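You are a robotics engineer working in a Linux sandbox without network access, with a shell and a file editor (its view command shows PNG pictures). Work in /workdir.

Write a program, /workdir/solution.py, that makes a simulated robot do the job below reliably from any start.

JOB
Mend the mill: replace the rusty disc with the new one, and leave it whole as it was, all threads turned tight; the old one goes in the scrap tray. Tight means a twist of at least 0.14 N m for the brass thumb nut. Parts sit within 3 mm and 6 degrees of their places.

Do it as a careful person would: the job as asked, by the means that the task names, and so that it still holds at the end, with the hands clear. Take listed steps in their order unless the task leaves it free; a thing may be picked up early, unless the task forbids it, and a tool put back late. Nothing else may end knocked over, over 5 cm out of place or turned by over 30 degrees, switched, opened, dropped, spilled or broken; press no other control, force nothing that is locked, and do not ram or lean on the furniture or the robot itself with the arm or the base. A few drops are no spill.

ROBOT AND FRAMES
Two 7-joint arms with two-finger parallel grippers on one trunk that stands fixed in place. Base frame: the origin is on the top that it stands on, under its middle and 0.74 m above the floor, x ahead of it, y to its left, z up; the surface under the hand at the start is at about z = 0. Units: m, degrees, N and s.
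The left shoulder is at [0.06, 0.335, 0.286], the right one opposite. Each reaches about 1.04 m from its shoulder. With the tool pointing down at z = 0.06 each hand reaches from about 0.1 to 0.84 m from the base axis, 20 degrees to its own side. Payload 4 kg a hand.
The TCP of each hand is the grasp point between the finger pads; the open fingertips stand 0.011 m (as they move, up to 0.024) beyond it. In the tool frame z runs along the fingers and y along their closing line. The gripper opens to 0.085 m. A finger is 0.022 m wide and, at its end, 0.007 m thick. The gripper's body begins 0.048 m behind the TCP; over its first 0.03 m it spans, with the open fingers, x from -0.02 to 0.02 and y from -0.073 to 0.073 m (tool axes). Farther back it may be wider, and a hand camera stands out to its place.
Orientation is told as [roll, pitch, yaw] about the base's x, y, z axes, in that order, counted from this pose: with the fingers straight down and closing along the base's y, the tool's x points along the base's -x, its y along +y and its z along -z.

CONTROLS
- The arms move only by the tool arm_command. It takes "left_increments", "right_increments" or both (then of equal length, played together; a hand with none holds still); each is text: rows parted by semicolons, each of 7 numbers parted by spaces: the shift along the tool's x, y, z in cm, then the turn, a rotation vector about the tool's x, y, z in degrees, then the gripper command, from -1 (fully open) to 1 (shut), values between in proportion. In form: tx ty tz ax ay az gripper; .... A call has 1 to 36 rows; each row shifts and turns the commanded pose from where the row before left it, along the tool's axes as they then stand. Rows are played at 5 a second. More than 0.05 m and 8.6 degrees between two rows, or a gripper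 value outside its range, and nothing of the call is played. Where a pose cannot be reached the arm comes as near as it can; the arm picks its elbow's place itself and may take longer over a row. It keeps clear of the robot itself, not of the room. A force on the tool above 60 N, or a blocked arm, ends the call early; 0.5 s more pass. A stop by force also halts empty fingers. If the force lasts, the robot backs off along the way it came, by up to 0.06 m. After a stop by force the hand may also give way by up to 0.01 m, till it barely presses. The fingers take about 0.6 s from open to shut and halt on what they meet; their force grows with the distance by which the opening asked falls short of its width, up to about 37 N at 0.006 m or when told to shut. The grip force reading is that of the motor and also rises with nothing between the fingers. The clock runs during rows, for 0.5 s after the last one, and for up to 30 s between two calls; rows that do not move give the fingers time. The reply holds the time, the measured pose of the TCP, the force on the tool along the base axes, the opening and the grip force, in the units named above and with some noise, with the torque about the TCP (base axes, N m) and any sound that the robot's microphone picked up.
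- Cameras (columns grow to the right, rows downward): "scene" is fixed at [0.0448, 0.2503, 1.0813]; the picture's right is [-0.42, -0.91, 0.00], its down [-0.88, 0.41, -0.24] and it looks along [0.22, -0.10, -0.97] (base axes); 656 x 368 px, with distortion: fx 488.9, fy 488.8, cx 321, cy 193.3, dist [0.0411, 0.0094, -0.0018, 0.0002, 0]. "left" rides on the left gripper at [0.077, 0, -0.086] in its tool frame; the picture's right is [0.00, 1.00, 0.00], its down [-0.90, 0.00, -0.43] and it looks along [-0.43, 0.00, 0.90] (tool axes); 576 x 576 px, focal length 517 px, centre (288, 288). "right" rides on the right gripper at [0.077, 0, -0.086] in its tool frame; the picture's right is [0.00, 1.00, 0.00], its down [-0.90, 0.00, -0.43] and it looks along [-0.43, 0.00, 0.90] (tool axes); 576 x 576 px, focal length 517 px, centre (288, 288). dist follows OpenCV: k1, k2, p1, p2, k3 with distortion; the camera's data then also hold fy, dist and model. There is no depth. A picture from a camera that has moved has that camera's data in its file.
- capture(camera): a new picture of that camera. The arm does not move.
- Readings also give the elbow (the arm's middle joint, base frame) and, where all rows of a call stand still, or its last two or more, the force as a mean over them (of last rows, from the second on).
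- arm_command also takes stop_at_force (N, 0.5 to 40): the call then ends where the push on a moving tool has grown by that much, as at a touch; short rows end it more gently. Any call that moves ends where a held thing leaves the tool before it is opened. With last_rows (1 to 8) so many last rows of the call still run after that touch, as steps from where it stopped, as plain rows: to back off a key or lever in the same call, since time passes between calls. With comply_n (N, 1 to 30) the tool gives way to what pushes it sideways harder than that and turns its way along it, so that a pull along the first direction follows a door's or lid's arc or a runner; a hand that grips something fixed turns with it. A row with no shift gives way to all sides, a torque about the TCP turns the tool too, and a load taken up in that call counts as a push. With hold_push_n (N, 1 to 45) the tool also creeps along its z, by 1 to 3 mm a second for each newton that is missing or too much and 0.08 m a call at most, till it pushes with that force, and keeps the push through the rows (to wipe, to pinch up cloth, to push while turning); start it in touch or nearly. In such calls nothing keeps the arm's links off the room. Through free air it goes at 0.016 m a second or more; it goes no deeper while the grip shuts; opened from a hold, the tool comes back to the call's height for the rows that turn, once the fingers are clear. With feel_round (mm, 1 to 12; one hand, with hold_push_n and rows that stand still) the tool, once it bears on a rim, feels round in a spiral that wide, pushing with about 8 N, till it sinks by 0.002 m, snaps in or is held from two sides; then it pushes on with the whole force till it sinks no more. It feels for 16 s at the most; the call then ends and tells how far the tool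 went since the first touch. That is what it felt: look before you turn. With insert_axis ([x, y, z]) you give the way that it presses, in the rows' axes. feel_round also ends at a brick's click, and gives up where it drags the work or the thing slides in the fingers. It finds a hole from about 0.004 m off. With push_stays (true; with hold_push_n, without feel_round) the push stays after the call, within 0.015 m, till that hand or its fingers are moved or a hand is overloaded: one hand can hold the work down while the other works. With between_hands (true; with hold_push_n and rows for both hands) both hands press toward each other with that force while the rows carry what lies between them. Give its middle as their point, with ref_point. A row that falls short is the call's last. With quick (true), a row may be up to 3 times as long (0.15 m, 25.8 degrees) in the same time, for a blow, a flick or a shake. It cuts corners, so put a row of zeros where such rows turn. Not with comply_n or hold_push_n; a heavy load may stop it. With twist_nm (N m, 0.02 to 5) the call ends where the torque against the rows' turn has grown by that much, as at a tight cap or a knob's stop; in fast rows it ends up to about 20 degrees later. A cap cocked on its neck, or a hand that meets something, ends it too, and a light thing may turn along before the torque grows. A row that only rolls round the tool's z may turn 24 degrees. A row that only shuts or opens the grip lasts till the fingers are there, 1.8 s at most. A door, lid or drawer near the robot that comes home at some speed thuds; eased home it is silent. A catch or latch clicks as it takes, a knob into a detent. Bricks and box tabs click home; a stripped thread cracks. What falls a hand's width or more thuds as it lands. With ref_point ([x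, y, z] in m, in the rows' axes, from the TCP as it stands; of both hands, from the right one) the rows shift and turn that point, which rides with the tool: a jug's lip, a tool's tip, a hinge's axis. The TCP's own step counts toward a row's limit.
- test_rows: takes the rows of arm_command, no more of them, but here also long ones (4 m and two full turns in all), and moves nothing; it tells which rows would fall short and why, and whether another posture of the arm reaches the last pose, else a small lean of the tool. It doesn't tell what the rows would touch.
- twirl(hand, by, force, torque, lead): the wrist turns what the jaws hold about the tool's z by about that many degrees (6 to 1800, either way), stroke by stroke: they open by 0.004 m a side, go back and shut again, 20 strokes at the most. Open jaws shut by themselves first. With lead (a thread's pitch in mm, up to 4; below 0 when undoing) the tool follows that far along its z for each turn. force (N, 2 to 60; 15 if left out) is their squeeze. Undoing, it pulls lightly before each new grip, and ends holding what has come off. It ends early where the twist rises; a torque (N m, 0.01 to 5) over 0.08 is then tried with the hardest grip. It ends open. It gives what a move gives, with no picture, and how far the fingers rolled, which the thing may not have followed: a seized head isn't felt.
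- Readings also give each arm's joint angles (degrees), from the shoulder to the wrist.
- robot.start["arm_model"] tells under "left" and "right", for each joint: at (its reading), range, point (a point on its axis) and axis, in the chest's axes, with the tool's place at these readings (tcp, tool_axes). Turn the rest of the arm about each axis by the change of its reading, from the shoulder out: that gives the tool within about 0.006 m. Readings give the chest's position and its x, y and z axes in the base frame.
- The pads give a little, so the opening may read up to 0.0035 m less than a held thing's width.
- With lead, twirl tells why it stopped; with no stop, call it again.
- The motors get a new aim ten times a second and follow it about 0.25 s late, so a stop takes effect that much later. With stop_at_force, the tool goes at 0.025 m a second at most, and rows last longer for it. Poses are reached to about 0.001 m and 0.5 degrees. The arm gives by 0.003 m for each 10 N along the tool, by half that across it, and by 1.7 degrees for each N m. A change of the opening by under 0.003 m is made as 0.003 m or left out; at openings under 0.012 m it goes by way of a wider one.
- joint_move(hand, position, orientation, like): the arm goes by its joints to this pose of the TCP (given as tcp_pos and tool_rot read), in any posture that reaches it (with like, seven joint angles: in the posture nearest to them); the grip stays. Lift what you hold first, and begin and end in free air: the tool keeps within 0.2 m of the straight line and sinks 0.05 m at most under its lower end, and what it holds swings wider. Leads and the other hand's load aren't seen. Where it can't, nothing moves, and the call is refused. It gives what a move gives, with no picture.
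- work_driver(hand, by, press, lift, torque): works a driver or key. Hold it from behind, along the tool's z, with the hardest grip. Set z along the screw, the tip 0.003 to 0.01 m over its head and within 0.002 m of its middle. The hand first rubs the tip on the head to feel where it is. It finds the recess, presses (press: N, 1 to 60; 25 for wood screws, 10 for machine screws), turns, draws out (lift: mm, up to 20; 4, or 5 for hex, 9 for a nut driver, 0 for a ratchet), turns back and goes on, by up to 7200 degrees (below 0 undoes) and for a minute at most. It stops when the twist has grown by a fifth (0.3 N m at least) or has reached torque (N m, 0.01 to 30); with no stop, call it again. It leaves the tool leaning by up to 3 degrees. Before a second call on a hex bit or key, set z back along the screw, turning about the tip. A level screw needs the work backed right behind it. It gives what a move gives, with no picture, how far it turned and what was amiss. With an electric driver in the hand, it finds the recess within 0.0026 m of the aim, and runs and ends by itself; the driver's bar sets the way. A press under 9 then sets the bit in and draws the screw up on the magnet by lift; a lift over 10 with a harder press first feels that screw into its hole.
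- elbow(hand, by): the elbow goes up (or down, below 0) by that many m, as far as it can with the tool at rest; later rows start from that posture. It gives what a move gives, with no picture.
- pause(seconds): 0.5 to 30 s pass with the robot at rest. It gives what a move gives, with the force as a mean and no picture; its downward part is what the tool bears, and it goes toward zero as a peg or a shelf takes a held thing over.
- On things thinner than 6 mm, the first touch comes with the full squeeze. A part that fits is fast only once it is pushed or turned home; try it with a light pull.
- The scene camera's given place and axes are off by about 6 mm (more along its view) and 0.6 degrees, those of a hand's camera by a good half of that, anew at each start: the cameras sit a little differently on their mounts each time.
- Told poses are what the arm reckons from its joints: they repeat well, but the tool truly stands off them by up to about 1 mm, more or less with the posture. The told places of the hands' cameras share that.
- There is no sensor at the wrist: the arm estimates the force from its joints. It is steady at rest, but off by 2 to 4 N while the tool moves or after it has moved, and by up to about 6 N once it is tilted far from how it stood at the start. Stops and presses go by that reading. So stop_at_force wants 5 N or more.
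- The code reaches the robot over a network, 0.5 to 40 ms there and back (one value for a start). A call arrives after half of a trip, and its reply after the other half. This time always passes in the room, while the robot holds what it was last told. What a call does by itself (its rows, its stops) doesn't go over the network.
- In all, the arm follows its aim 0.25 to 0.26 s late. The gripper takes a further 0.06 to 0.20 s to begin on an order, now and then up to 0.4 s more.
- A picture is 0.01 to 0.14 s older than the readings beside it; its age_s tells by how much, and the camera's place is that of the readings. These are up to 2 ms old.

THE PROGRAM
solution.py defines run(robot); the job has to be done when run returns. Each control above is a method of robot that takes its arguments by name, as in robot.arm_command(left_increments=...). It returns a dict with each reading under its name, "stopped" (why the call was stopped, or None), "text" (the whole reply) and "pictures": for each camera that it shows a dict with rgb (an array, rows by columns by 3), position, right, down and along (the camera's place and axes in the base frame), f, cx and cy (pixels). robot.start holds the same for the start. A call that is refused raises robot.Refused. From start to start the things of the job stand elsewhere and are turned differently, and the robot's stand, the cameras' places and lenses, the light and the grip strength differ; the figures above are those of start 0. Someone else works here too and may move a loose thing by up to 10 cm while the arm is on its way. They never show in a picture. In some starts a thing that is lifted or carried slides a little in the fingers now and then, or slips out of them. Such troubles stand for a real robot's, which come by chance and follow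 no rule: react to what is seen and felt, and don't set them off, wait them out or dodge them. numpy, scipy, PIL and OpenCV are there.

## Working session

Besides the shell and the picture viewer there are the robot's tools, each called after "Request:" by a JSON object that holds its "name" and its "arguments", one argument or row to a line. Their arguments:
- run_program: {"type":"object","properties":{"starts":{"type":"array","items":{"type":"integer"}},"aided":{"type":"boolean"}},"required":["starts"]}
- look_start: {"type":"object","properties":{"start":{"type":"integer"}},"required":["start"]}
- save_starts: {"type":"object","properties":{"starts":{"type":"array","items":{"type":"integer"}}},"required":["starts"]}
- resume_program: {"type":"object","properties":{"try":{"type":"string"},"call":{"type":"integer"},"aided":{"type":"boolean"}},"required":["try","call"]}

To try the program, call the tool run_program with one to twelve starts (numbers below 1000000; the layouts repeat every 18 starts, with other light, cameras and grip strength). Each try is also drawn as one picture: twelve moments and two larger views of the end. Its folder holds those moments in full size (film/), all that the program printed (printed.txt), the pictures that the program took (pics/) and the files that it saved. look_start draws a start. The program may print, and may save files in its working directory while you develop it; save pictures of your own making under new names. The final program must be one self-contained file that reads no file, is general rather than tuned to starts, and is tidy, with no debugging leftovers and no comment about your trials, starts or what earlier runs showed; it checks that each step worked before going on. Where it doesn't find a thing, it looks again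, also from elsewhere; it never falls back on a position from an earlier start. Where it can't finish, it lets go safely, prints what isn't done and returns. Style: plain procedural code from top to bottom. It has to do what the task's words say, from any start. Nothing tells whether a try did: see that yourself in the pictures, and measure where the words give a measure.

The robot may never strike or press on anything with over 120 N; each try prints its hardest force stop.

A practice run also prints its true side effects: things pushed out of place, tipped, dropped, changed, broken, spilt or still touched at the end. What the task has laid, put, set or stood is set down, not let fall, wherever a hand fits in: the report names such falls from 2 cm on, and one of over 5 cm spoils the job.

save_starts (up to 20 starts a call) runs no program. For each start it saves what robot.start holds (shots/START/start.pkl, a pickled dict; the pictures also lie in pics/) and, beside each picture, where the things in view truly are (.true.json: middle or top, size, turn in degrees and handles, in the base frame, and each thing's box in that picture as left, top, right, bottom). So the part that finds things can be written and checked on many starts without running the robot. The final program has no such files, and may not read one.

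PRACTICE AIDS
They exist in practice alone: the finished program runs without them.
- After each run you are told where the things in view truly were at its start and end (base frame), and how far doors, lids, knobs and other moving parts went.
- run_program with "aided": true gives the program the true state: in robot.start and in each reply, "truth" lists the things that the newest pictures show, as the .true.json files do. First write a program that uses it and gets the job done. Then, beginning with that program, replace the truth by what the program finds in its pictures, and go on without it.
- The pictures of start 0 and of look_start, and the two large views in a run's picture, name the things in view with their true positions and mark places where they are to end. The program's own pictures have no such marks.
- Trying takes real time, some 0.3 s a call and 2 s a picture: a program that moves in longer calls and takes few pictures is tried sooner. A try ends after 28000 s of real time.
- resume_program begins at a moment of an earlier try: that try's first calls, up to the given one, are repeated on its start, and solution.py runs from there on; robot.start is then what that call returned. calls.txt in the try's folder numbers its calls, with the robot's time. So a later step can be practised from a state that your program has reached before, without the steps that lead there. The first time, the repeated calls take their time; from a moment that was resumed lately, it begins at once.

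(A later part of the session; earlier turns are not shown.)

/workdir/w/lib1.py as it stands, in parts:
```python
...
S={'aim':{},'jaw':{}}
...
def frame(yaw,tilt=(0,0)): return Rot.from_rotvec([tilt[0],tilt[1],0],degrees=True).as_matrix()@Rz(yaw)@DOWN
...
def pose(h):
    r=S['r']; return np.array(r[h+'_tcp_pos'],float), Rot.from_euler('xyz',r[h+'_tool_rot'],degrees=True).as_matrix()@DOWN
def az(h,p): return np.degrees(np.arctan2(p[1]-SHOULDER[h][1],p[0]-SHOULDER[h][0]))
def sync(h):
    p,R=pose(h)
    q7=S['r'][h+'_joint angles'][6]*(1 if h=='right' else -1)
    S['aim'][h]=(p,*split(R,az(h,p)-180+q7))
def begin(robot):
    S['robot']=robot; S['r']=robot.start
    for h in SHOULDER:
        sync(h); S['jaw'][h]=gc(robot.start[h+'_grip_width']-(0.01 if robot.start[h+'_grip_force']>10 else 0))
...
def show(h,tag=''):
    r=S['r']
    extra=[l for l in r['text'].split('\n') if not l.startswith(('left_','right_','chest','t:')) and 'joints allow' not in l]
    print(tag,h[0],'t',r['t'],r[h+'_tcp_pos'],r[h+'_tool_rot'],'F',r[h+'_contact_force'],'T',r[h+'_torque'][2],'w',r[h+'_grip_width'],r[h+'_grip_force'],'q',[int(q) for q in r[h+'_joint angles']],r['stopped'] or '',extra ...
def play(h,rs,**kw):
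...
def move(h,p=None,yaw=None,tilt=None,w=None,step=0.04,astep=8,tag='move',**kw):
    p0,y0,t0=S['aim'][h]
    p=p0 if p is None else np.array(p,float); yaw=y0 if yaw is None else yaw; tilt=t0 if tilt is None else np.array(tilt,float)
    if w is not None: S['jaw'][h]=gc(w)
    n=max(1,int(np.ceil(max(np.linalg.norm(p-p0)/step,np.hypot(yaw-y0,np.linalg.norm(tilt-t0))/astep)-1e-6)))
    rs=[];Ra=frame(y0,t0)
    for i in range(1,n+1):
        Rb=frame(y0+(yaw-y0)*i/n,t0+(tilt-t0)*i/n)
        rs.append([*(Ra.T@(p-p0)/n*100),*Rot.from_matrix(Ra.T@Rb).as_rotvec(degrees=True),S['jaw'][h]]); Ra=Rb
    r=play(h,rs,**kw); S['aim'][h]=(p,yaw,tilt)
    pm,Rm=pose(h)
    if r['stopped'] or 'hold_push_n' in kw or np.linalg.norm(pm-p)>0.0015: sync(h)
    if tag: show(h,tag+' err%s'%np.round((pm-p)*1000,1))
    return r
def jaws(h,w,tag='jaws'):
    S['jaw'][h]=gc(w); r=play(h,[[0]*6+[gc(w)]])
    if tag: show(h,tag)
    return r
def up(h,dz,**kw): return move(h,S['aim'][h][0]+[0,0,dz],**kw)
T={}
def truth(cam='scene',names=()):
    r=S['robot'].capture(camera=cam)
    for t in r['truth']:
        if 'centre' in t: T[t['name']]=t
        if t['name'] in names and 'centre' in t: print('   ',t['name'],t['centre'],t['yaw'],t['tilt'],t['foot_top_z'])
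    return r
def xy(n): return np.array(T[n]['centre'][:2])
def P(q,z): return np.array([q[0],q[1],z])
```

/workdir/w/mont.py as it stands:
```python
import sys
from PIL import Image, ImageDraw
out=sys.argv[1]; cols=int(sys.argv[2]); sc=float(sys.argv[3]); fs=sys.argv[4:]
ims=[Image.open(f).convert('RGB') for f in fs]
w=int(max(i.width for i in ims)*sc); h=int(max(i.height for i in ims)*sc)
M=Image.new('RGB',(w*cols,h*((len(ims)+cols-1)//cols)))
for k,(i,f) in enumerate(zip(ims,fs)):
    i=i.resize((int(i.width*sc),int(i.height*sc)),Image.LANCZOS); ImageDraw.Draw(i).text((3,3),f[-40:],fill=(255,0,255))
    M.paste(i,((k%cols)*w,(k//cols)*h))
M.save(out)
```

```bash
cd /workdir; d=$(ls -d runs/* | tail -1); cut -c1-260 $d/printed.txt
```

```text
move err[-0.1  0.4  0.4] l t 3.0 [0.2999, 0.6004, 0.3004] [0.1, -0.2, -90.0] F [-1.4, 0.7, 0.3] T 0.03 w 0.0851 0.1 q [-26, 8, 26, 99, -4, 73, -36]  
move err[ 0.  -0.4 -1.8] r t 9.3 [0.265, 0.2306, 0.2182] [0.0, 0.2, 130.1] F [1.3, 0.6, -0.1] T 0.12 w 0.0441 0.1 q [87, 47, 41, 59, -29, 83, -102]  
move err[-0.9  0.5  0.5] r t 11.1 [0.2641, 0.2315, 0.1365] [0.0, 0.1, 130.3] F [1.2, 0.6, 0.5] T 0.1 w 0.0441 0.0 q [88, 51, 40, 67, -32, 72, -99]  
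    food mill bowl [0.274, 0.275, 0.059] -95.0 0 [0.0, 0.118]
    brass thumb nut [0.265, 0.231, 0.116] -95.0 0 [0.107, 0.125]
turn err[ 2.4 -0.4  1.1] r t 16.8 [0.2674, 0.2306, 0.1379] [0.1, -0.2, 10.4] F [4.1, -0.6, 2.8] T 0.07 w 0.0287 31.7 q [62, 48, -16, 65, 13, 67, 112]  
    food mill bowl [0.274, 0.275, 0.059] -95.0 0 [0.0, 0.118]
    brass thumb nut [0.265, 0.231, 0.116] 145.0 0 [0.107, 0.125]
turn err[ 3.5  0.1 -0.4] r t 27.8 [0.2685, 0.2311, 0.1373] [0.1, -0.1, 10.4] F [3.2, 1.4, -2.0] T 0.12 w 0.0287 29.3 q [81, 48, 24, 66, -19, 68, 133]  
    food mill bowl [0.275, 0.276, 0.059] -94.0 0 [0.0, 0.118]
    brass thumb nut [0.267, 0.231, 0.117] 25.0 0 [0.108, 0.126]
turn err[1.6 0.  0.8] r t 38.9 [0.2666, 0.231, 0.1393] [0.0, 0.0, 10.0] F [3.8, -0.8, 2.8] T 0.06 w 0.029 29.7 q [82, 48, 26, 66, -21, 69, 133]  
    food mill bowl [0.275, 0.276, 0.059] -94.0 0 [0.0, 0.118]
    brass thumb nut [0.267, 0.231, 0.118] -94.0 0 [0.109, 0.127]
turn err[0.5 0.8 0.3] r t 50.6 [0.2655, 0.2318, 0.1396] [0.1, -0.1, 10.4] F [3.6, 2.6, -1.4] T 0.0 w 0.0287 36.4 q [83, 48, 28, 66, -22, 69, 135]  
    food mill bowl [0.271, 0.277, 0.059] -93.0 0 [0.0, 0.118]
    brass thumb nut [0.264, 0.232, 0.119] 146.0 0 [0.11, 0.128]
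turn err[-1.4  0.3  1.2] r t 62.0 [0.2636, 0.2313, 0.1414] [0.1, 0.1, 10.8] F [-0.7, 1.4, 2.5] T 0.02 w 0.0287 29.9 q [82, 48, 25, 66, -20, 69, 133]  
    food mill bowl [0.271, 0.276, 0.059] -93.0 0 [0.0, 0.118]
    brass thumb nut [0.264, 0.232, 0.12] 26.0 0 [0.111, 0.129]
turn err[-1.6  0.3  0.5] r t 73.3 [0.2634, 0.2313, 0.1415] [0.2, 0.1, 10.8] F [-0.4, 0.8, 1.2] T 0.07 w 0.029 29.3 q [82, 48, 26, 66, -21, 69, 134]  
    food mill bowl [0.271, 0.276, 0.059] -93.0 0 [0.0, 0.118]
    brass thumb nut [0.264, 0.232, 0.121] -93.0 0 [0.112, 0.13]
turn err[-1.7  0.5  1. ] r t 84.6 [0.2633, 0.2315, 0.1428] [0.1, 0.3, 10.6] F [-1.9, -0.2, 2.7] T -0.02 w 0.029 29.5 q [84, 48, 30, 66, -24, 70, 136]  
    food mill bowl [0.271, 0.276, 0.059] -93.0 0 [0.0, 0.118]
    brass thumb nut [0.264, 0.232, 0.121] 147.0 0 [0.112, 0.13]
turn err[-0.9  0.5  1.2] r t 96.5 [0.2641, 0.2315, 0.1439] [0.0, 0.3, 10.5] F [-1.1, 0.5, 1.7] T 0.25 w 0.029 29.9 q [84, 49, 31, 66, -25, 71, 136]  
    food mill bowl [0.271, 0.276, 0.059] -93.0 0 [0.0, 0.118]
    brass thumb nut [0.264, 0.232, 0.122] 27.0 0 [0.113, 0.131]
turn err[-0.8 -0.1  0.2] r t 108.0 [0.2642, 0.2309, 0.1437] [-0.1, 0.3, 10.6] F [-1.5, 0.6, -0.9] T -0.11 w 0.029 29.9 q [86, 49, 35, 66, -27, 71, 138]  
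    food mill bowl [0.271, 0.276, 0.059] -92.0 0 [0.0, 0.118]
    brass thumb nut [0.265, 0.231, 0.123] -93.0 0 [0.114, 0.132]
move err[0.3 0.  1.1] r t 110.0 [0.2653, 0.231, 0.1596] [-0.3, 0.0, 10.3] F [2.0, 0.2, -8.0] T 0.02 w 0.029 36.6 q [85, 48, 35, 64, -26, 74, 137]  
    food mill bowl [0.273, 0.275, 0.074] -93.0 1 [0.014, 0.135]
    brass thumb nut [0.266, 0.231, 0.139] -93.0 0 [0.13, 0.148]
move err[-0.2 -0.2  2.6] r t 111.8 [0.2648, 0.2308, 0.2111] [-0.3, 0.0, 10.3] F [1.2, -0.3, -9.3] T 0.03 w 0.029 36.1 q [85, 46, 36, 59, -25, 81, 135]  
    food mill bowl [0.273, 0.276, 0.126] -93.0 0 [0.066, 0.186]
    brass thumb nut [0.266, 0.231, 0.191] -93.0 0 [0.182, 0.2]
move err[0.3 0.9 3.2] r t 115.3 [0.1703, 0.0309, 0.2032] [0.2, 0.2, -106.7] F [1.4, 0.4, -0.2] T -0.07 w 0.029 35.8 q [125, 31, 76, 109, -33, 66, 37]  
move err[ 2.   7.8 58. ] r t 116.8 [0.172, 0.0378, 0.108] [-1.4, 0.8, -106.7] F [1.6, -1.3, 4.8] T 0.08 w 0.0283 33.6 q [114, 39, 64, 117, -46, 53, 48] stopped in row 4 (right hand): the force on the tool passed its limit at 82 N (the readings are from after t
    brass thumb nut [0.176, 0.051, 0.105] 173.0 130 [0.085, 0.125]
move err[ 2.   7.8 88.1] r t 117.9 [0.172, 0.0378, 0.1081] [-1.4, 0.8, -106.7] F [2.4, 0.1, 2.0] T 0.08 w 0.0283 34.3 q [114, 38, 63, 117, -46, 53, 48] stopped in row 3 (right hand): the force on the tool changed by as much as was asked; the commanded pose now
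    brass thumb nut [0.176, 0.051, 0.105] 173.0 130 [0.086, 0.125]
jaws r t 119.6 [0.1722, 0.0381, 0.107] [-1.4, 0.8, -106.7] F [2.3, 1.3, 1.3] T 0.15 w 0.0504 0.1 q [114, 39, 63, 117, -46, 53, 48]  ['stops so far: 1, the hardest at 82 N']
move err[-0.1 -0.9 -2.2] r t 120.8 [0.1719, 0.0369, 0.2059] [-1.3, 0.9, -106.7] F [1.5, -0.6, -0.1] T -0.01 w 0.0504 0.1 q [123, 30, 74, 109, -33, 66, 37]  ['stops so far: 1, the hardest at 82 N']
    brass thumb nut [0.182, 0.064, 0.062] -160.0 180 [0.053, 0.071]
move err[ 0.1  0.3 -0.2] r t 122.7 [0.3001, -0.1497, 0.2998] [-1.5, 1.0, -106.7] F [1.7, -0.3, 0.2] T 0.13 w 0.0504 0.0 q [131, 7, 107, 109, -9, 73, 51]  ['stops so far: 1, the hardest at 82 N']
move err[ 1.4 -0.5  0.7] l t 127.0 [0.1694, 0.0265, 0.2207] [0.1, 0.0, -31.8] F [-1.9, -0.1, 0.4] T -0.02 w 0.0444 0.0 q [-50, -34, -86, 113, -36, 72, -171]  ['stops so far: 1, the hardest at 82 N']
    mill crank [0.156, 0.035, 0.098] 148.0 4 [0.051, 0.144]
    rusty disc [0.168, 0.027, 0.075] 147.0 0 [0.05, 0.1]
move err[-0.2 -0.1  1.1] l t 129.2 [0.1678, 0.0269, 0.1111] [-0.1, 0.0, -31.8] F [-1.4, 1.1, -0.7] T 0.08 w 0.0444 0.1 q [-61, -42, -101, 124, -51, 58, -159]  ['stops so far: 1, the hardest at 82 N']
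    mill crank [0.156, 0.035, 0.098] 148.0 4 [0.051, 0.144]
    rusty disc [0.168, 0.027, 0.075] 147.0 0 [0.05, 0.1]
jaws l t 130.4 [0.1676, 0.0268, 0.1109] [-0.1, 0.0, -31.8] F [-1.5, 0.5, -0.4] T 0.05 w 0.0248 33.2 q [-61, -42, -101, 124, -51, 58, -159]  ['stops so far: 1, the hardest at 82 N']
    mill crank [0.156, 0.034, 0.098] 148.0 3 [0.051, 0.144]
    rusty disc [0.168, 0.027, 0.075] 147.0 0 [0.05, 0.1]
move err[-0.8  0.4  1. ] l t 132.8 [0.1672, 0.0274, 0.181] [-0.1, -0.1, -31.8] F [-2.7, 3.5, -1.3] T -0.04 w 0.0248 33.4 q [-53, -43, -84, 118, -46, 73, -160]  ['stops so far: 1, the hardest at 82 N']
    food mill bowl [0.202, -0.001, 0.059] 147.0 0 [0.0, 0.118]
    mill crank [0.156, 0.035, 0.168] 148.0 3 [0.121, 0.214]
    rusty disc [0.168, 0.027, 0.075] 147.0 0 [0.05, 0.1]
move err[-0.1  0.   0.2] l t 137.5 [0.3199, 0.495, 0.1902] [0.2, 0.1, 179.9] F [-1.8, 3.2, -1.1] T -0.01 w 0.0248 33.3 q [-49, 10, -19, 120, 4, 50, 28]  ['stops so far: 1, the hardest at 82 N']
    mill crank [0.334, 0.495, 0.177] 0.0 3 [0.13, 0.223]
move err[ 0.3 -0.7  0.9] l t 138.9 [0.3203, 0.4943, 0.1259] [0.3, 0.1, 180.0] F [-0.8, 2.2, -0.6] T 0.14 w 0.0248 33.3 q [-46, 18, -17, 126, 8, 36, 23]  ['stops so far: 1, the hardest at 82 N']
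    mill crank [0.334, 0.494, 0.113] 0.0 3 [0.066, 0.159]
move err[ 0.6 -0.2 10.7] l t 142.8 [0.3206, 0.4948, 0.0707] [0.3, 0.1, 180.0] F [-2.1, 0.5, 2.3] T 0.06 w 0.0248 33.4 q [-43, 26, -13, 130, 12, 25, 19] stopped in row 17 (left hand): the force on the tool changed by as much as was asked; the commanded pose now
    mill crank [0.334, 0.495, 0.058] 0.0 3 [0.011, 0.104]
    crank rest [0.32, 0.495, 0.03] -90.0 0 [0.0, 0.06]
jaws l t 143.8 [0.3206, 0.4948, 0.0706] [0.3, 0.1, 180.0] F [-1.9, 1.0, 1.8] T 0.06 w 0.0444 0.0 q [-43, 26, -13, 130, 12, 25, 19]  ['stops so far: 1, the hardest at 82 N']
    mill crank [0.334, 0.495, 0.057] 0.0 4 [0.01, 0.105]
move err[-0.5 -0.5  0.9] l t 144.9 [0.3201, 0.4943, 0.1816] [0.1, 0.2, 180.0] F [-1.8, 1.5, 1.8] T -0.1 w 0.0444 0.1 q [-48, 10, -18, 121, 4, 48, 27]  ['stops so far: 1, the hardest at 82 N']
    mill crank [0.334, 0.495, 0.057] 0.0 4 [0.01, 0.105]
move err[-0.8 -1.4  0.7] l t 146.3 [0.2992, 0.5486, 0.3007] [0.3, 0.2, 180.0] F [-0.4, 1.4, 0.2] T -0.2 w 0.0444 0.0 q [-55, 3, -13, 103, 0, 72, 42]  ['stops so far: 1, the hardest at 82 N']
move err[-0.8  1.2 -0.3] r t 148.2 [0.1672, 0.0282, 0.2197] [0.1, 0.0, -109.7] F [2.0, 0.2, -1.2] T 0.15 w 0.0403 0.1 q [126, 29, 77, 108, -30, 68, 32]  ['stops so far: 1, the hardest at 82 N']
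    rusty disc [0.168, 0.027, 0.075] 147.0 0 [0.05, 0.1]
move err[-0.2 -0.2 -0.5] r t 150.3 [0.1678, 0.0268, 0.0995] [0.0, 0.0, -109.7] F [2.3, 0.5, 0.3] T 0.1 w 0.0403 0.0 q [115, 39, 63, 118, -46, 51, 45]  ['stops so far: 1, the hardest at 82 N']
    rusty disc [0.168, 0.027, 0.075] 147.0 0 [0.05, 0.1]
jaws r t 151.5 [0.167, 0.0274, 0.0997] [0.0, 0.1, -109.7] F [2.6, 0.8, 0.6] T 0.2 w 0.0171 34.6 q [116, 39, 63, 118, -46, 51, 44]  ['stops so far: 1, the hardest at 82 N']
move err[-0.3  0.3  0.1] r t 154.2 [0.1677, 0.0273, 0.1851] [0.0, 0.0, -109.7] F [2.4, 0.3, -2.2] T 0.12 w 0.0171 34.1 q [124, 32, 74, 112, -35, 63, 36]  ['stops so far: 1, the hardest at 82 N']
    food mill bowl [0.202, -0.001, 0.059] 147.0 0 [0.0, 0.118]
    rusty disc [0.168, 0.027, 0.16] 146.0 0 [0.135, 0.186]
move err[-1.2  0.1 -0.7] r t 157.0 [0.3088, -0.1799, 0.1793] [0.2, 0.1, -148.2] F [2.2, 0.4, -1.0] T 0.08 w 0.0171 34.3 q [96, 24, 87, 126, -30, 56, 40]  ['stops so far: 1, the hardest at 82 N']
    rusty disc [0.309, -0.18, 0.154] 107.0 0 [0.129, 0.18]
move err[-0.4  0.8 -0.8] r t 158.2 [0.3096, -0.1792, 0.0692] [-0.1, 0.0, -148.2] F [1.9, -0.3, -0.8] T 0.05 w 0.0168 32.0 q [75, 36, 62, 135, -54, 40, 60]  ['stops so far: 1, the hardest at 82 N']
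move err[-1.3  0.9 16.5] r t 160.0 [0.3087, -0.1791, 0.0565] [-0.1, 0.0, -148.1] F [0.7, 0.9, -0.8] T 0.11 w 0.0168 31.7 q [73, 37, 59, 135, -57, 38, 63] stopped in row 6 (right hand): the force on the tool changed by as much as was asked; the commanded pose n
jaws r t 161.2 [0.3095, -0.1795, 0.0562] [-0.1, 0.0, -148.1] F [0.8, 0.8, 0.3] T 0.19 w 0.0399 0.0 q [72, 37, 59, 135, -57, 38, 63]  ['stops so far: 1, the hardest at 82 N']
move err[0.5 0.5 0.1] r t 162.3 [0.3092, -0.1786, 0.1566] [-0.1, 0.1, -148.1] F [1.9, 0.6, -1.0] T 0.02 w 0.0399 0.1 q [91, 26, 81, 128, -33, 52, 43]  ['stops so far: 1, the hardest at 82 N']
    rusty disc [0.309, -0.18, 0.029] 100.0 0 [0.004, 0.054]
move err[ 1.1  0.7 -0.5] r t 165.0 [0.1691, 0.0277, 0.2495] [-0.1, -0.2, -110.1] F [2.6, 0.3, 0.7] T 0.1 w 0.0399 0.1 q [128, 27, 80, 105, -28, 72, 29]  ['stops so far: 1, the hardest at 82 N']
    food mill bowl [0.202, -0.001, 0.059] 147.0 0 [0.0, 0.118]
move err[ 1.   1.  -0.1] r t 166.7 [0.169, 0.028, 0.1699] [-0.1, -0.2, -110.0] F [2.3, -0.1, -0.2] T 0.07 w 0.0399 0.1 q [122, 33, 72, 113, -36, 61, 37]  ['stops so far: 1, the hardest at 82 N']
    food mill bowl [0.202, -0.001, 0.059] 147.0 0 [0.0, 0.118]
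move err[ 1.2  0.5 -0.4] r t 167.7 [0.1692, 0.0275, 0.2496] [-0.1, 0.0, -110.1] F [2.2, 0.2, 0.4] T -0.07 w 0.0399 0.1 q [128, 27, 80, 105, -28, 72, 29]  ['stops so far: 1, the hardest at 82 N']
```

```bash
cd /workdir; sed -n 36,52p runs/007_start0/calls.txt; P=($(ls runs/007_start0/pics/*.png | grep -v 000_)); echo ${#P[@]}; python3 w/mont.py w/a.png 5 0.62 ${P[@]:10:20}
```

```text
36 79.9 s arm_command
37 84.6 s arm_command
38 84.7 s capture
39 86.2 s arm_command
40 90.8 s arm_command
41 91.7 s arm_command
42 96.5 s arm_command
43 96.5 s capture
44 97.5 s arm_command
45 102.1 s arm_command
46 103.2 s arm_command
47 108.0 s arm_command
48 108.0 s capture
49 110.0 s arm_command
50 110.1 s capture
51 111.8 s arm_command
52 111.8 s capture
32
```

View /workdir/w/a.png

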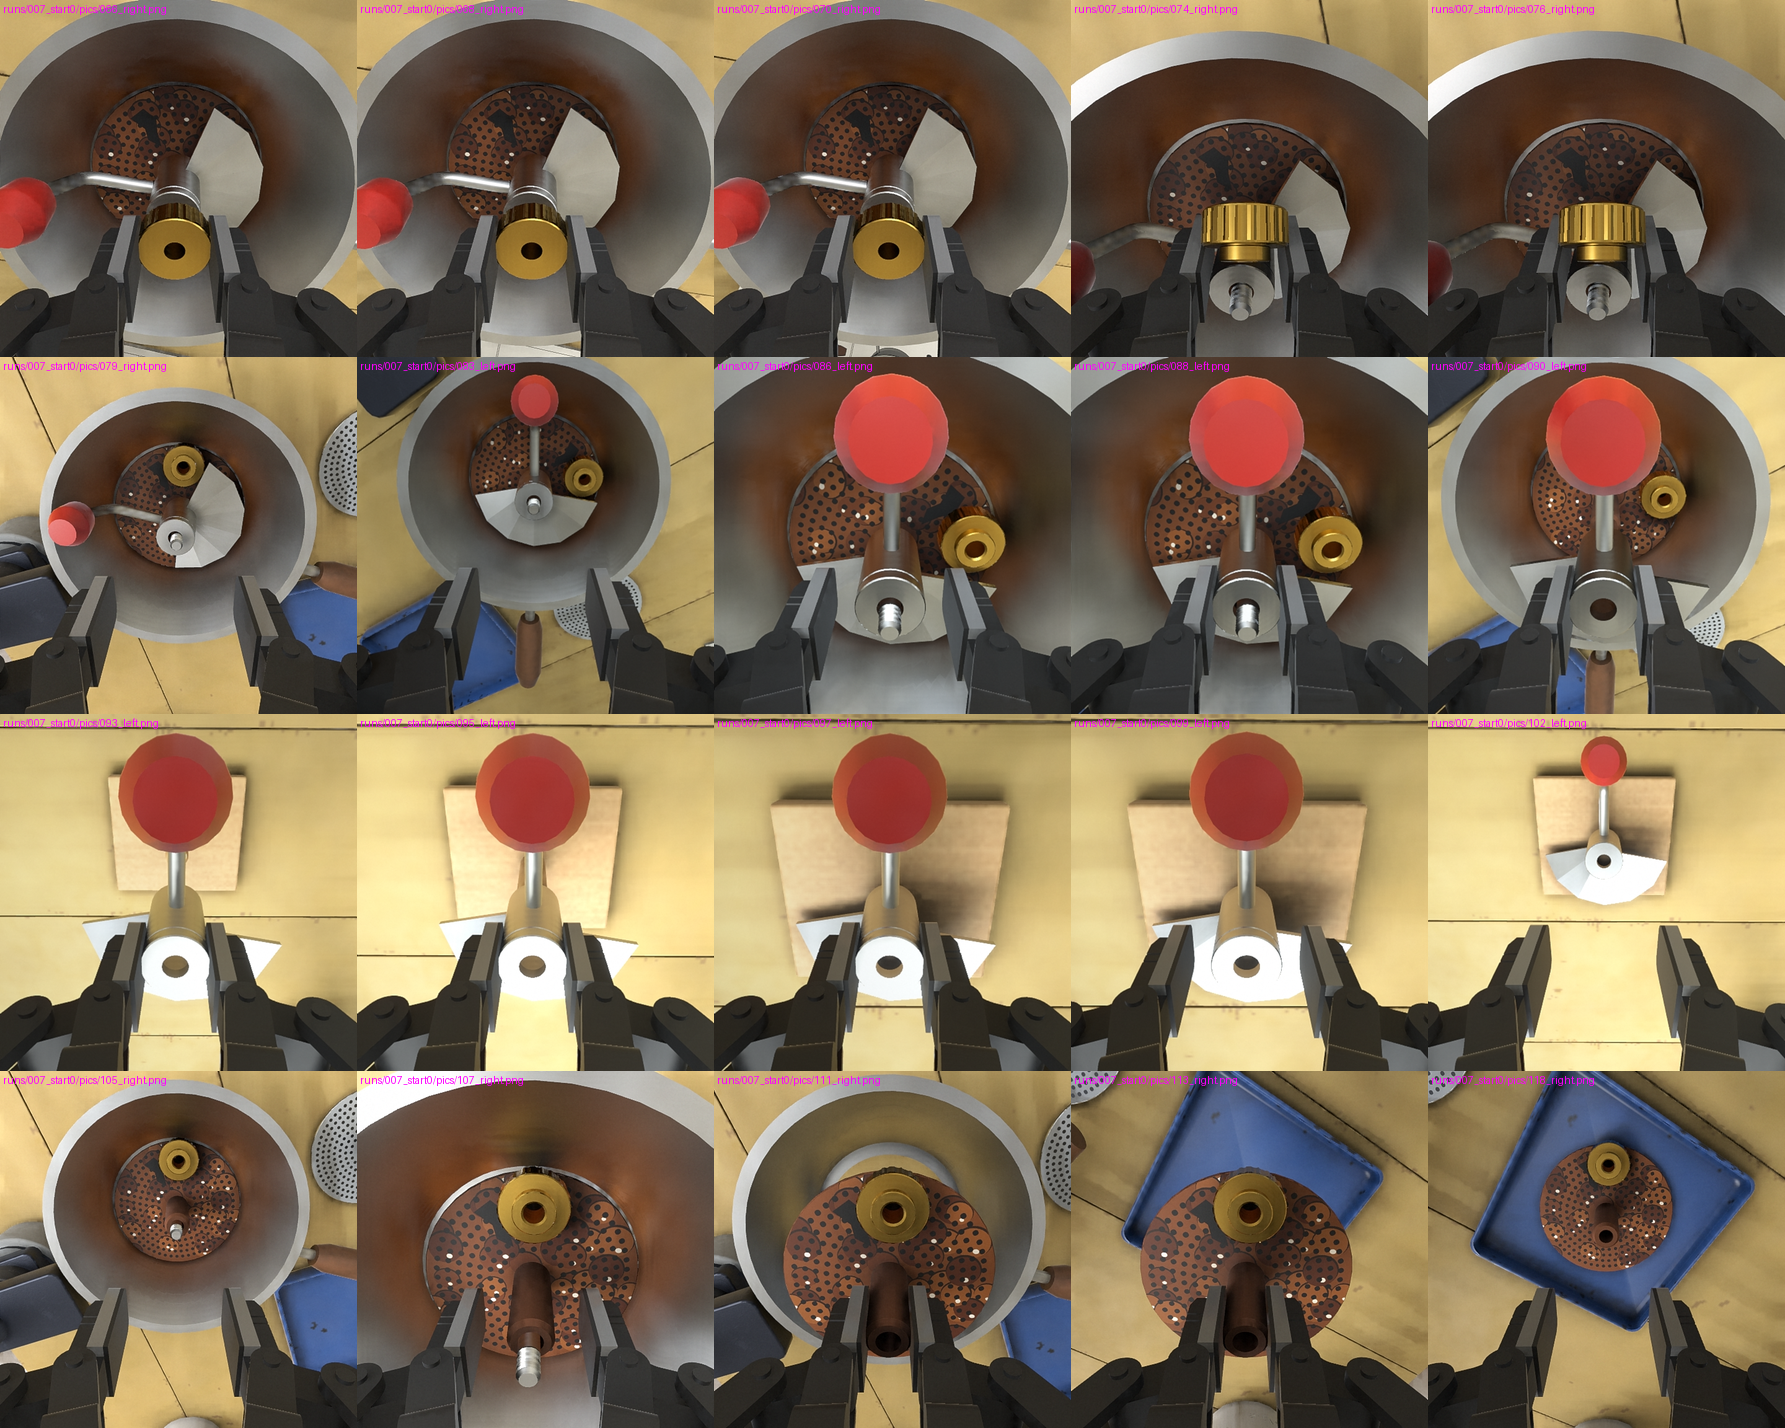

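```bash
cd /workdir && grep -n "82 N (the" runs/007_start0/printed.txt | cut -c1-900; cat > w/e6.py <<'E'
NUT,BOWL,CRANK,OLD,NEW='brass thumb nut','food mill bowl','mill crank','rusty disc','new disc'
def run(robot):
    begin(robot); h='right'; show(h)
    p,y,t=S['aim'][h]
    def test():
        p=S['aim'][h][0].copy()
        up(h,0.005,step=0.002); truth(h,[NUT,BOWL]); move(h,p,step=0.002)
    test()
    jaws(h,0.042); truth(h,[NUT,BOWL]); jaws(h,0.02); test()
    for k in range(3):
        move(h,None,S['aim'][h][1]+10); truth(h,[NUT,BOWL]); test()
    jaws(h,0.042); move(h,None,y-200,astep=24);  truth(h,[NUT,BOWL]); jaws(h,0.02)
    for k in range(4):
        move(h,None,S['aim'][h][1]+45); truth(h,[NUT,BOWL]); test()
E
cat w/lib1.py w/e6.py > solution.py
```

```text
40:move err[ 2.   7.8 58. ] r t 116.8 [0.172, 0.0378, 0.108] [-1.4, 0.8, -106.7] F [1.6, -1.3, 4.8] T 0.08 w 0.0283 33.6 q [114, 39, 64, 117, -46, 53, 48] stopped in row 4 (right hand): the force on the tool passed its limit at 82 N (the readings are from after the stop); the commanded pose is now the measured one ['stops so far: 1, the hardest at 82 N', 'stopped in row 4 (right hand): the force on the tool passed its limit at 82 N (the readings are from after the stop); the commanded pose is now the measured one']
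```

Request:
{"name": "resume_program", "arguments": {
  "try": "007_start0",
  "call": 47,
  "aided": true
}}

```text
start 0: the program ran to its end; ended at 151 s after 48 calls; force stops 0; side effects: fm nut is still touched; picture: runs/008_start0/film.png
truly, at the start (base frame, m): food mill bowl middle [0.274, 0.275, 0.059], turned -95.0 degrees; new disc middle [0.348, 0.004, 0.025], turned 13.0 degrees; mill crank middle [0.264, 0.218, 0.098], turned -95.0 degrees; brass thumb nut middle [0.265, 0.231, 0.116], turned -95.0 degrees; rusty disc middle [0.265, 0.231, 0.075], turned -95.0 degrees; scrap tray top [0.31, -0.18, 0.004], turned -90.0 degrees; crank rest middle [0.32, 0.495, 0.03], turned -90.0 degrees; leaflet middle [0.596, 0.288, 0.133], turned -98.0 degrees; scrap tray middle [0.31, -0.18, 0.011], turned -90.0 degrees
truly, at the end (base frame, m): food mill bowl middle [0.228, 0.271, 0.059], turned -38.0 degrees; new disc middle [0.348, 0.004, 0.025], turned 13.0 degrees; mill crank middle [0.27, 0.231, 0.098], turned -39.0 degrees; brass thumb nut middle [0.253, 0.235, 0.128], turned 49.0 degrees; rusty disc middle [0.26, 0.24, 0.075], turned -38.0 degrees; scrap tray top [0.31, -0.18, 0.004], turned -90.0 degrees; crank rest middle [0.32, 0.495, 0.03], turned -90.0 degrees; leaflet middle [0.596, 0.288, 0.133], turned -98.0 degrees; scrap tray middle [0.31, -0.18, 0.011], turned -90.0 degrees
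32, 0.1547] [0.1, 0.0, -144.4] F [1.8, 0.4, -1.2] T 0.14 w 0.029 30.1 q [97, 58, 67, 66, -52, 84, -3]  
    food mill bowl [0.258, 0.278, 0.059] -72.0 0 [0.0, 0.118]
    brass thumb nut [0.267, 0.235, 0.129] -43.0 0 [0.12, 0.138]
move err[-0.4 -0.5 -0.4] r t 137.3 [0.2633, 0.2312, 0.1489] [0.2, -0.1, -144.5] F [1.5, 0.3, 0.6] T 0.01 w 0.029 30.2 q [97, 59, 66, 66, -52, 83, -3]  
move err[-0.4  0.3 -0.3] r t 139.0 [0.2633, 0.232, 0.149] [0.1, 0.0, -99.5] F [2.6, 0.1, -2.2] T -0.13 w 0.0287 29.1 q [95, 56, 59, 66, -46, 80, 38]  
    food mill bowl [0.242, 0.28, 0.059] -54.0 0 [0.0, 0.118]
    brass thumb nut [0.265, 0.24, 0.123] -25.0 0 [0.114, 0.132]
move err[ 0.1 -0.2  0.7] r t 140.2 [0.2638, 0.2315, 0.155] [0.1, 0.1, -99.0] F [1.4, 1.1, -1.0] T 0.08 w 0.0287 36.3 q [95, 55, 59, 66, -45, 80, 38]  
    food mill bowl [0.242, 0.279, 0.059] -54.0 0 [0.0, 0.118]
    brass thumb nut [0.265, 0.24, 0.129] -24.0 0 [0.12, 0.138]
move err[-0.4 -0.1 -0.2] r t 142.1 [0.2633, 0.2316, 0.1491] [0.0, -0.2, -99.4] F [0.1, -2.6, -0.8] T 0.12 w 0.0287 36.2 q [95, 56, 58, 66, -45, 80, 38]  
move err[ 4.8 -1.   0.7] r t 143.8 [0.2685, 0.2307, 0.15] [0.1, -0.3, -55.1] F [6.7, -0.2, -2.5] T -0.31 w 0.0283 34.4 q [92, 53, 51, 66, -39, 77, 79]  
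    food mill bowl [0.228, 0.273, 0.059] -37.0 1 [-0.002, 0.121]
    brass thumb nut [0.26, 0.243, 0.124] -8.0 1 [0.115, 0.133]
move err[-4.8  1.2  0.5] r t 145.5 [0.2637, 0.2319, 0.1555] [0.0, 0.0, -54.3] F [2.1, 0.1, -1.5] T -0.01 w 0.0262 36.3 q [92, 53, 51, 66, -39, 77, 80]  
    food mill bowl [0.228, 0.271, 0.059] -38.0 0 [0.0, 0.118]
    brass thumb nut [0.254, 0.246, 0.129] 4.0 4 [0.118, 0.139]
move err[-0.8  1.1  2.7] r t 146.9 [0.2677, 0.2318, 0.1527] [0.0, 0.3, -54.3] F [0.2, 0.6, 5.6] T 0.11 w 0.0262 36.5 q [91, 53, 50, 66, -39, 77, 80]  
move err[2.4 0.2 0.2] r t 148.6 [0.2701, 0.232, 0.1529] [0.2, 0.2, -9.6] F [1.8, 2.1, 4.5] T 0.01 w 0.0262 35.8 q [87, 50, 40, 65, -31, 74, 120]  
    food mill bowl [0.228, 0.271, 0.059] -38.0 0 [0.0, 0.118]
    brass thumb nut [0.253, 0.235, 0.127] 49.0 1 [0.117, 0.136]
move err[-1.8 -0.6 -3.7] r t 149.8 [0.2683, 0.2314, 0.1542] [0.0, 0.2, -9.1] F [1.8, 0.4, -1.7] T 0.04 w 0.0262 35.3 q [88, 50, 42, 65, -32, 75, 121]  
    food mill bowl [0.228, 0.271, 0.059] -38.0 0 [0.0, 0.118]
    brass thumb nut [0.251, 0.234, 0.128] 49.0 1 [0.119, 0.138]
move err[ 0.  -0.2  1.1] r t 150.8 [0.2701, 0.2318, 0.154] [0.0, 0.2, -9.2] F [1.5, 0.2, -1.0] T 0.09 w 0.0262 36.2 q [88, 50, 41, 65, -32, 75, 121]
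```

```bash
cd /workdir; d=$(ls -d runs/* | tail -1); cut -c1-200 $d/printed.txt
```

```text
 r t 108.0 [0.264, 0.2309, 0.1439] [-0.1, 0.3, 10.6] F [-1.5, 0.6, -0.9] T -0.11 w 0.029 29.8 q [86, 49, 35, 66, -27, 71, 138]  
move err[ 1.4 -0.2 -2.4] r t 109.1 [0.2654, 0.2307, 0.1465] [-0.5, 0.2, 10.3] F [1.4, 0.0, -9.2] T -0.03 w 0.029 29.9 q [85, 49, 35, 65, -27, 72, 137]  
    food mill bowl [0.273, 0.275, 0.061] -93.0 1 [0.001, 0.121]
    brass thumb nut [0.266, 0.231, 0.126] -93.0 1 [0.117, 0.135]
move err[0.  0.2 0.8] r t 110.1 [0.264, 0.2311, 0.1447] [-0.3, 0.0, 10.3] F [2.5, 0.2, -8.4] T 0.13 w 0.029 36.3 q [86, 49, 35, 66, -27, 72, 137]  
jaws r t 112.3 [0.2646, 0.2307, 0.1443] [-0.3, 0.0, 10.3] F [1.1, 0.7, 0.1] T 0.05 w 0.0423 0.0 q [86, 49, 34, 66, -27, 72, 137]  
    food mill bowl [0.272, 0.275, 0.059] -93.0 0 [0.0, 0.118]
    brass thumb nut [0.265, 0.23, 0.123] -93.0 0 [0.114, 0.132]
jaws r t 113.5 [0.2647, 0.23, 0.1442] [-0.4, 0.1, 10.3] F [1.5, -2.2, 1.1] T 0.07 w 0.029 29.8 q [86, 49, 34, 66, -27, 72, 137]  
move err[-0.3 -0.1 -0.3] r t 114.6 [0.2637, 0.2308, 0.1486] [-0.6, 0.1, 10.3] F [1.9, -0.1, -10.0] T 0.08 w 0.029 29.9 q [86, 49, 34, 65, -26, 72, 137]  
    food mill bowl [0.271, 0.275, 0.063] -93.0 1 [0.002, 0.123]
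    brass thumb nut [0.264, 0.231, 0.128] -94.0 1 [0.118, 0.137]
move err[ 0.  -0.2  3.4] r t 115.8 [0.264, 0.2307, 0.1473] [-0.1, 0.3, 10.3] F [2.1, 0.5, -7.7] T -0.12 w 0.029 29.6 q [85, 49, 34, 66, -27, 72, 137]  
move err[-0.3  1.   2. ] r t 116.7 [0.2637, 0.2317, 0.1493] [0.2, 0.0, 20.2] F [1.2, -0.2, 0.1] T 0.06 w 0.029 29.2 q [84, 48, 31, 66, -24, 71, 146]  
    food mill bowl [0.27, 0.275, 0.059] -92.0 0 [0.0, 0.118]
    brass thumb nut [0.264, 0.232, 0.127] -84.0 0 [0.118, 0.136]
move err[ 0.1 -0.5 -2.2] r t 117.9 [0.2638, 0.2312, 0.1521] [0.1, 0.1, 20.1] F [2.4, 0.7, -0.3] T -0.06 w 0.029 29.3 q [84, 48, 31, 65, -24, 71, 145]  
    food mill bowl [0.27, 0.275, 0.059] -92.0 0 [0.0, 0.118]
    brass thumb nut [0.264, 0.232, 0.131] -84.0 0 [0.122, 0.14]
move err[ 0.3  0.1 -0.2] r t 118.9 [0.264, 0.2318, 0.1491] [0.1, 0.2, 20.1] F [3.2, -0.2, -0.2] T 0.0 w 0.029 30.2 q [84, 48, 31, 66, -24, 71, 145]  
move err[0.1 0.  0.1] r t 119.8 [0.2638, 0.2317, 0.1494] [0.1, 0.2, 30.0] F [1.1, 0.1, -0.6] T 0.0 w 0.029 29.4 q [84, 48, 30, 66, -23, 71, 155]  
    food mill bowl [0.27, 0.275, 0.059] -92.0 0 [0.0, 0.118]
    brass thumb nut [0.264, 0.232, 0.128] -74.0 0 [0.119, 0.138]
move err[-0.1  0.   0.6] r t 121.0 [0.2636, 0.2317, 0.1549] [0.1, 0.1, 30.0] F [1.5, -0.8, -0.8] T -0.07 w 0.029 29.3 q [84, 48, 30, 65, -23, 72, 155]  
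    food mill bowl [0.27, 0.275, 0.059] -92.0 0 [0.0, 0.118]
    brass thumb nut [0.264, 0.232, 0.134] -74.0 0 [0.125, 0.143]
move err[ 0.  -0.5  0.2] r t 122.2 [0.2637, 0.2312, 0.1495] [0.1, 0.2, 30.0] F [2.8, -0.6, 0.2] T 0.04 w 0.029 29.5 q [84, 48, 30, 65, -23, 71, 155]  
move err[0.2 0.  0.7] r t 123.1 [0.2639, 0.2317, 0.15] [0.0, 0.2, 40.1] F [1.1, 0.6, -0.7] T 0.19 w 0.029 29.8 q [82, 48, 27, 65, -21, 71, 163]  
    food mill bowl [0.27, 0.275, 0.059] -92.0 0 [0.0, 0.118]
    brass thumb nut [0.264, 0.232, 0.129] -64.0 0 [0.12, 0.138]
move err[ 0.4 -0.1  1. ] r t 124.3 [0.2641, 0.2316, 0.1553] [0.0, 0.2, 40.0] F [1.8, 0.1, -0.7] T -0.02 w 0.029 29.9 q [82, 47, 27, 65, -21, 71, 163]  
    food mill bowl [0.27, 0.275, 0.059] -92.0 0 [0.0, 0.118]
    brass thumb nut [0.264, 0.232, 0.134] -64.0 0 [0.125, 0.143]
move err[ 0.1 -0.5  0.1] r t 125.5 [0.2638, 0.2312, 0.1494] [0.0, 0.3, 40.0] F [2.6, -0.5, -0.2] T 0.15 w 0.029 29.8 q [82, 48, 27, 65, -21, 71, 163]  
jaws r t 126.4 [0.2638, 0.2312, 0.1495] [0.0, 0.3, 40.0] F [2.6, -0.5, 0.4] T 0.12 w 0.0423 0.1 q [82, 48, 27, 65, -21, 71, 163]  
move err[-0.5 -0.2  0.2] r t 130.7 [0.2632, 0.2315, 0.1495] [-0.1, -0.1, 170.6] F [2.2, -0.2, 0.5] T -0.09 w 0.0423 0.0 q [98, 62, 74, 67, -58, 87, -45]  
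    food mill bowl [0.27, 0.275, 0.059] -92.0 0 [0.0, 0.118]
    brass thumb nut [0.265, 0.231, 0.123] -65.0 0 [0.114, 0.132]
jaws r t 131.7 [0.2632, 0.231, 0.1494] [0.0, -0.1, 170.6] F [1.3, -2.2, 0.8] T -0.09 w 0.0301 31.0 q [98, 62, 74, 67, -58, 87, -45]  
move err[-0.3 -0.3 -0.3] r t 134.2 [0.2634, 0.2314, 0.149] [0.1, -0.1, -144.5] F [0.8, 0.8, 0.2] T -0.05 w 0.029 30.1 q [97, 59, 67, 66, -52, 84, -3]  
    food mill bowl [0.258, 0.278, 0.059] -72.0 0 [0.0, 0.118]
    brass thumb nut [0.267, 0.234, 0.123] -43.0 0 [0.114, 0.132]
move err[-0.2  0.3  0.4] r t 136.1 [0.2635, 0.232, 0.1547] [0.1, 0.0, -144.4] F [1.8, 0.4, -1.2] T 0.14 w 0.029 30.1 q [97, 58, 67, 66, -52, 84, -3]  
    food mill bowl [0.258, 0.278, 0.059] -72.0 0 [0.0, 0.118]
    brass thumb nut [0.267, 0.235, 0.129] -43.0 0 [0.12, 0.138]
move err[-0.4 -0.5 -0.4] r t 137.3 [0.2633, 0.2312, 0.1489] [0.2, -0.1, -144.5] F [1.5, 0.3, 0.6] T 0.01 w 0.029 30.2 q [97, 59, 66, 66, -52, 83, -3]  
move err[-0.4  0.3 -0.3] r t 139.0 [0.2633, 0.232, 0.149] [0.1, 0.0, -99.5] F [2.6, 0.1, -2.2] T -0.13 w 0.0287 29.1 q [95, 56, 59, 66, -46, 80, 38]  
    food mill bowl [0.242, 0.28, 0.059] -54.0 0 [0.0, 0.118]
    brass thumb nut [0.265, 0.24, 0.123] -25.0 0 [0.114, 0.132]
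move err[ 0.1 -0.2  0.7] r t 140.2 [0.2638, 0.2315, 0.155] [0.1, 0.1, -99.0] F [1.4, 1.1, -1.0] T 0.08 w 0.0287 36.3 q [95, 55, 59, 66, -45, 80, 38]  
    food mill bowl [0.242, 0.279, 0.059] -54.0 0 [0.0, 0.118]
    brass thumb nut [0.265, 0.24, 0.129] -24.0 0 [0.12, 0.138]
move err[-0.4 -0.1 -0.2] r t 142.1 [0.2633, 0.2316, 0.1491] [0.0, -0.2, -99.4] F [0.1, -2.6, -0.8] T 0.12 w 0.0287 36.2 q [95, 56, 58, 66, -45, 80, 38]  
move err[ 4.8 -1.   0.7] r t 143.8 [0.2685, 0.2307, 0.15] [0.1, -0.3, -55.1] F [6.7, -0.2, -2.5] T -0.31 w 0.0283 34.4 q [92, 53, 51, 66, -39, 77, 79]  
    food mill bowl [0.228, 0.273, 0.059] -37.0 1 [-0.002, 0.121]
    brass thumb nut [0.26, 0.243, 0.124] -8.0 1 [0.115, 0.133]
move err[-4.8  1.2  0.5] r t 145.5 [0.2637, 0.2319, 0.1555] [0.0, 0.0, -54.3] F [2.1, 0.1, -1.5] T -0.01 w 0.0262 36.3 q [92, 53, 51, 66, -39, 77, 80]  
    food mill bowl [0.228, 0.271, 0.059] -38.0 0 [0.0, 0.118]
    brass thumb nut [0.254, 0.246, 0.129] 4.0 4 [0.118, 0.139]
move err[-0.8  1.1  2.7] r t 146.9 [0.2677, 0.2318, 0.1527] [0.0, 0.3, -54.3] F [0.2, 0.6, 5.6] T 0.11 w 0.0262 36.5 q [91, 53, 50, 66, -39, 77, 80]  
move err[2.4 0.2 0.2] r t 148.6 [0.2701, 0.232, 0.1529] [0.2, 0.2, -9.6] F [1.8, 2.1, 4.5] T 0.01 w 0.0262 35.8 q [87, 50, 40, 65, -31, 74, 120]  
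    food mill bowl [0.228, 0.271, 0.059] -38.0 0 [0.0, 0.118]
    brass thumb nut [0.253, 0.235, 0.127] 49.0 1 [0.117, 0.136]
move err[-1.8 -0.6 -3.7] r t 149.8 [0.2683, 0.2314, 0.1542] [0.0, 0.2, -9.1] F [1.8, 0.4, -1.7] T 0.04 w 0.0262 35.3 q [88, 50, 42, 65, -32, 75, 121]  
    food mill bowl [0.228, 0.271, 0.059] -38.0 0 [0.0, 0.118]
    brass thumb nut [0.251, 0.234, 0.128] 49.0 1 [0.119, 0.138]
move err[ 0.  -0.2  1.1] r t 150.8 [0.2701, 0.2318, 0.154] [0.0, 0.2, -9.2] F [1.5, 0.2, -1.0] T 0.09 w 0.0262 36.2 q [88, 50, 41, 65, -32, 75, 121]  
```

```bash
cd /workdir && python3 - <<'E'
s=open('w/lib1.py').read()
s=s.replace("""    if r['stopped'] or 'hold_push_n' in kw or np.linalg.norm(pm-p)>0.0015: sync(h)""","""    if r['stopped'] or 'hold_push_n' in kw: sync(h)""")
s=s.replace("""def jaws(""","""def exact(h,p,yaw=None,tilt=None,**kw):
    r=move(h,p,yaw,tilt,**kw); p,yaw,tilt=S['aim'][h]
    for i in range(2):
        pm,Rm=pose(h)
        if np.linalg.norm(pm-p)<0.0009 and Rot.from_matrix(Rm.T@frame(yaw,tilt)).magnitude()<0.009: break
        sync(h); r=move(h,p,yaw,tilt,tag=' fix')
    return r
def jaws(""")
s=s.replace("r['stopped'] or '',extra or '')","'STOP' if r['stopped'] else '',extra or '')")
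open('w/lib1.py','w').write(s)
E
cat > w/e7.py <<'E'
NUT,BOWL,CRANK,OLD,NEW='brass thumb nut','food mill bowl','mill crank','rusty disc','new disc'
def run(robot):
    begin(robot); h='right'; show(h)
    truth('scene'); truth(h)
    T['crank rest']={'centre':[0.32,0.495,0]}; T['scrap tray']={'centre':[0.31,-0.18,0]}; T[NEW]={'centre':[0.348,0.004,0]}
    p,y,t=S['aim'][h]
    up(h,0.0012); move(h,None,y+25); up(h,0.008,step=0.002); truth(h,[NUT,BOWL])
    if T[BOWL]['foot_top_z'][0]>0.002: return
    n=xy(OLD); mid=az(h,n)-180
    exact(h,P(n,0.21),mid,(0,0)); truth(h,[NUT,BOWL])
    spot=np.array([0.17,0.05])
    move(h,P(spot,0.2),az(h,spot)-180); move(h,P(spot,0.045)); truth(h,[NUT])
    move(h,P(spot,0.02),stop_at_force=6,step=0.002); truth(h,[NUT])
    jaws(h,0.05); up(h,0.1); truth(h,[NUT])
    move(h,[0.3,-0.15,0.3])
    h='left'; n=xy(OLD); cy=T[CRANK]['yaw']
    exact(h,P(n,0.22),cy,(0,0),w=0.044); truth(h,[CRANK,OLD])
    exact(h,P(n,0.11),step=0.015); truth(h,[CRANK,OLD])
    jaws(h,0.015); truth(h,[CRANK,OLD])
    up(h,0.07,step=0.008); truth(h,[CRANK,OLD,BOWL])
    peg=xy('crank rest')
    exact(h,P(peg,0.19),-180,step=0.025); truth(h,[CRANK])
    exact(h,P(peg,0.125),step=0.02); truth(h,[CRANK])
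    move(h,P(peg,0.06),stop_at_force=6,step=0.004); truth(h,[CRANK,'crank rest'])
    jaws(h,0.044); truth(h,[CRANK]); up(h,0.11); truth(h,[CRANK])
    move(h,[0.3,0.55,0.3])
    h='right'
    exact(h,P(n,0.22),mid,(0,0),w=0.04); truth(h,[OLD])
    exact(h,P(n,0.10),step=0.015); truth(h,[OLD])
    jaws(h,0.008); up(h,0.085,step=0.008); truth(h,[OLD,BOWL])
    tray=xy('scrap tray')
    move(h,P(tray,0.18),az(h,tray)-180,step=0.025); truth(h,[OLD]); move(h,P(tray,0.07))
    move(h,P(tray,0.04),stop_at_force=6,step=0.003); jaws(h,0.04); up(h,0.1); truth(h,[OLD])
    move(h,P(n,0.25),mid); truth(h,[BOWL]);  move(h,P(n,0.17)); truth(h,[BOWL]); move(h,P(n,0.25))
    d=xy(NEW)
    exact(h,P(d,0.18),az(h,d)-120); truth(h,[NEW]); exact(h,P(d,0.05),step=0.02); truth(h,[NEW]); jaws(h,0.008)
    up(h,0.14,step=0.02); truth(h,[NEW])
    exact(h,P(n,0.19),mid,step=0.025); truth(h,[NEW,BOWL])
    exact(h,P(n,0.173),step=0.01); truth(h,[NEW])
    move(h,P(n,0.09),stop_at_force=6,step=0.003); truth(h,[NEW,BOWL])
    if pose(h)[0][2]>0.11: return
    jaws(h,0.04); truth(h,[NEW]); up(h,0.11); truth(h,[NEW,BOWL])
    n=xy(NEW)
    move(h,[0.3,-0.15,0.3])
    h='left'
    exact(h,P(peg,0.18),-180); exact(h,P(peg,0.069),step=0.02); jaws(h,0.015); truth(h,[CRANK]); up(h,0.12,step=0.01)
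    exact(h,P(n,0.19),T[BOWL]['yaw'],step=0.025); truth(h,[CRANK,BOWL])
    exact(h,P(n,0.165),step=0.01); truth(h,[CRANK])
    move(h,P(n,0.10),stop_at_force=6,step=0.003); truth(h,[CRANK,BOWL])
    if pose(h)[0][2]>0.115: return
    jaws(h,0.044); up(h,0.11); truth(h,[CRANK,BOWL,NEW]); move(h,[0.3,0.55,0.3])
    n=xy(NEW); h='right'; s=xy(NUT)
    exact(h,P(s,0.15),az(h,s)-180,w=0.05); truth(h,[NUT]); exact(h,P(s,0.029),step=0.02); jaws(h,0.02); up(h,0.17,step=0.02); truth(h,[NUT])
    exact(h,P(n,0.2),mid+120,step=0.025); truth(h,[NUT]); exact(h,P(n,0.153),step=0.01); truth(h,[NUT,BOWL])
E
cat w/lib1.py w/e7.py > solution.py
```

```text
(no output)
```

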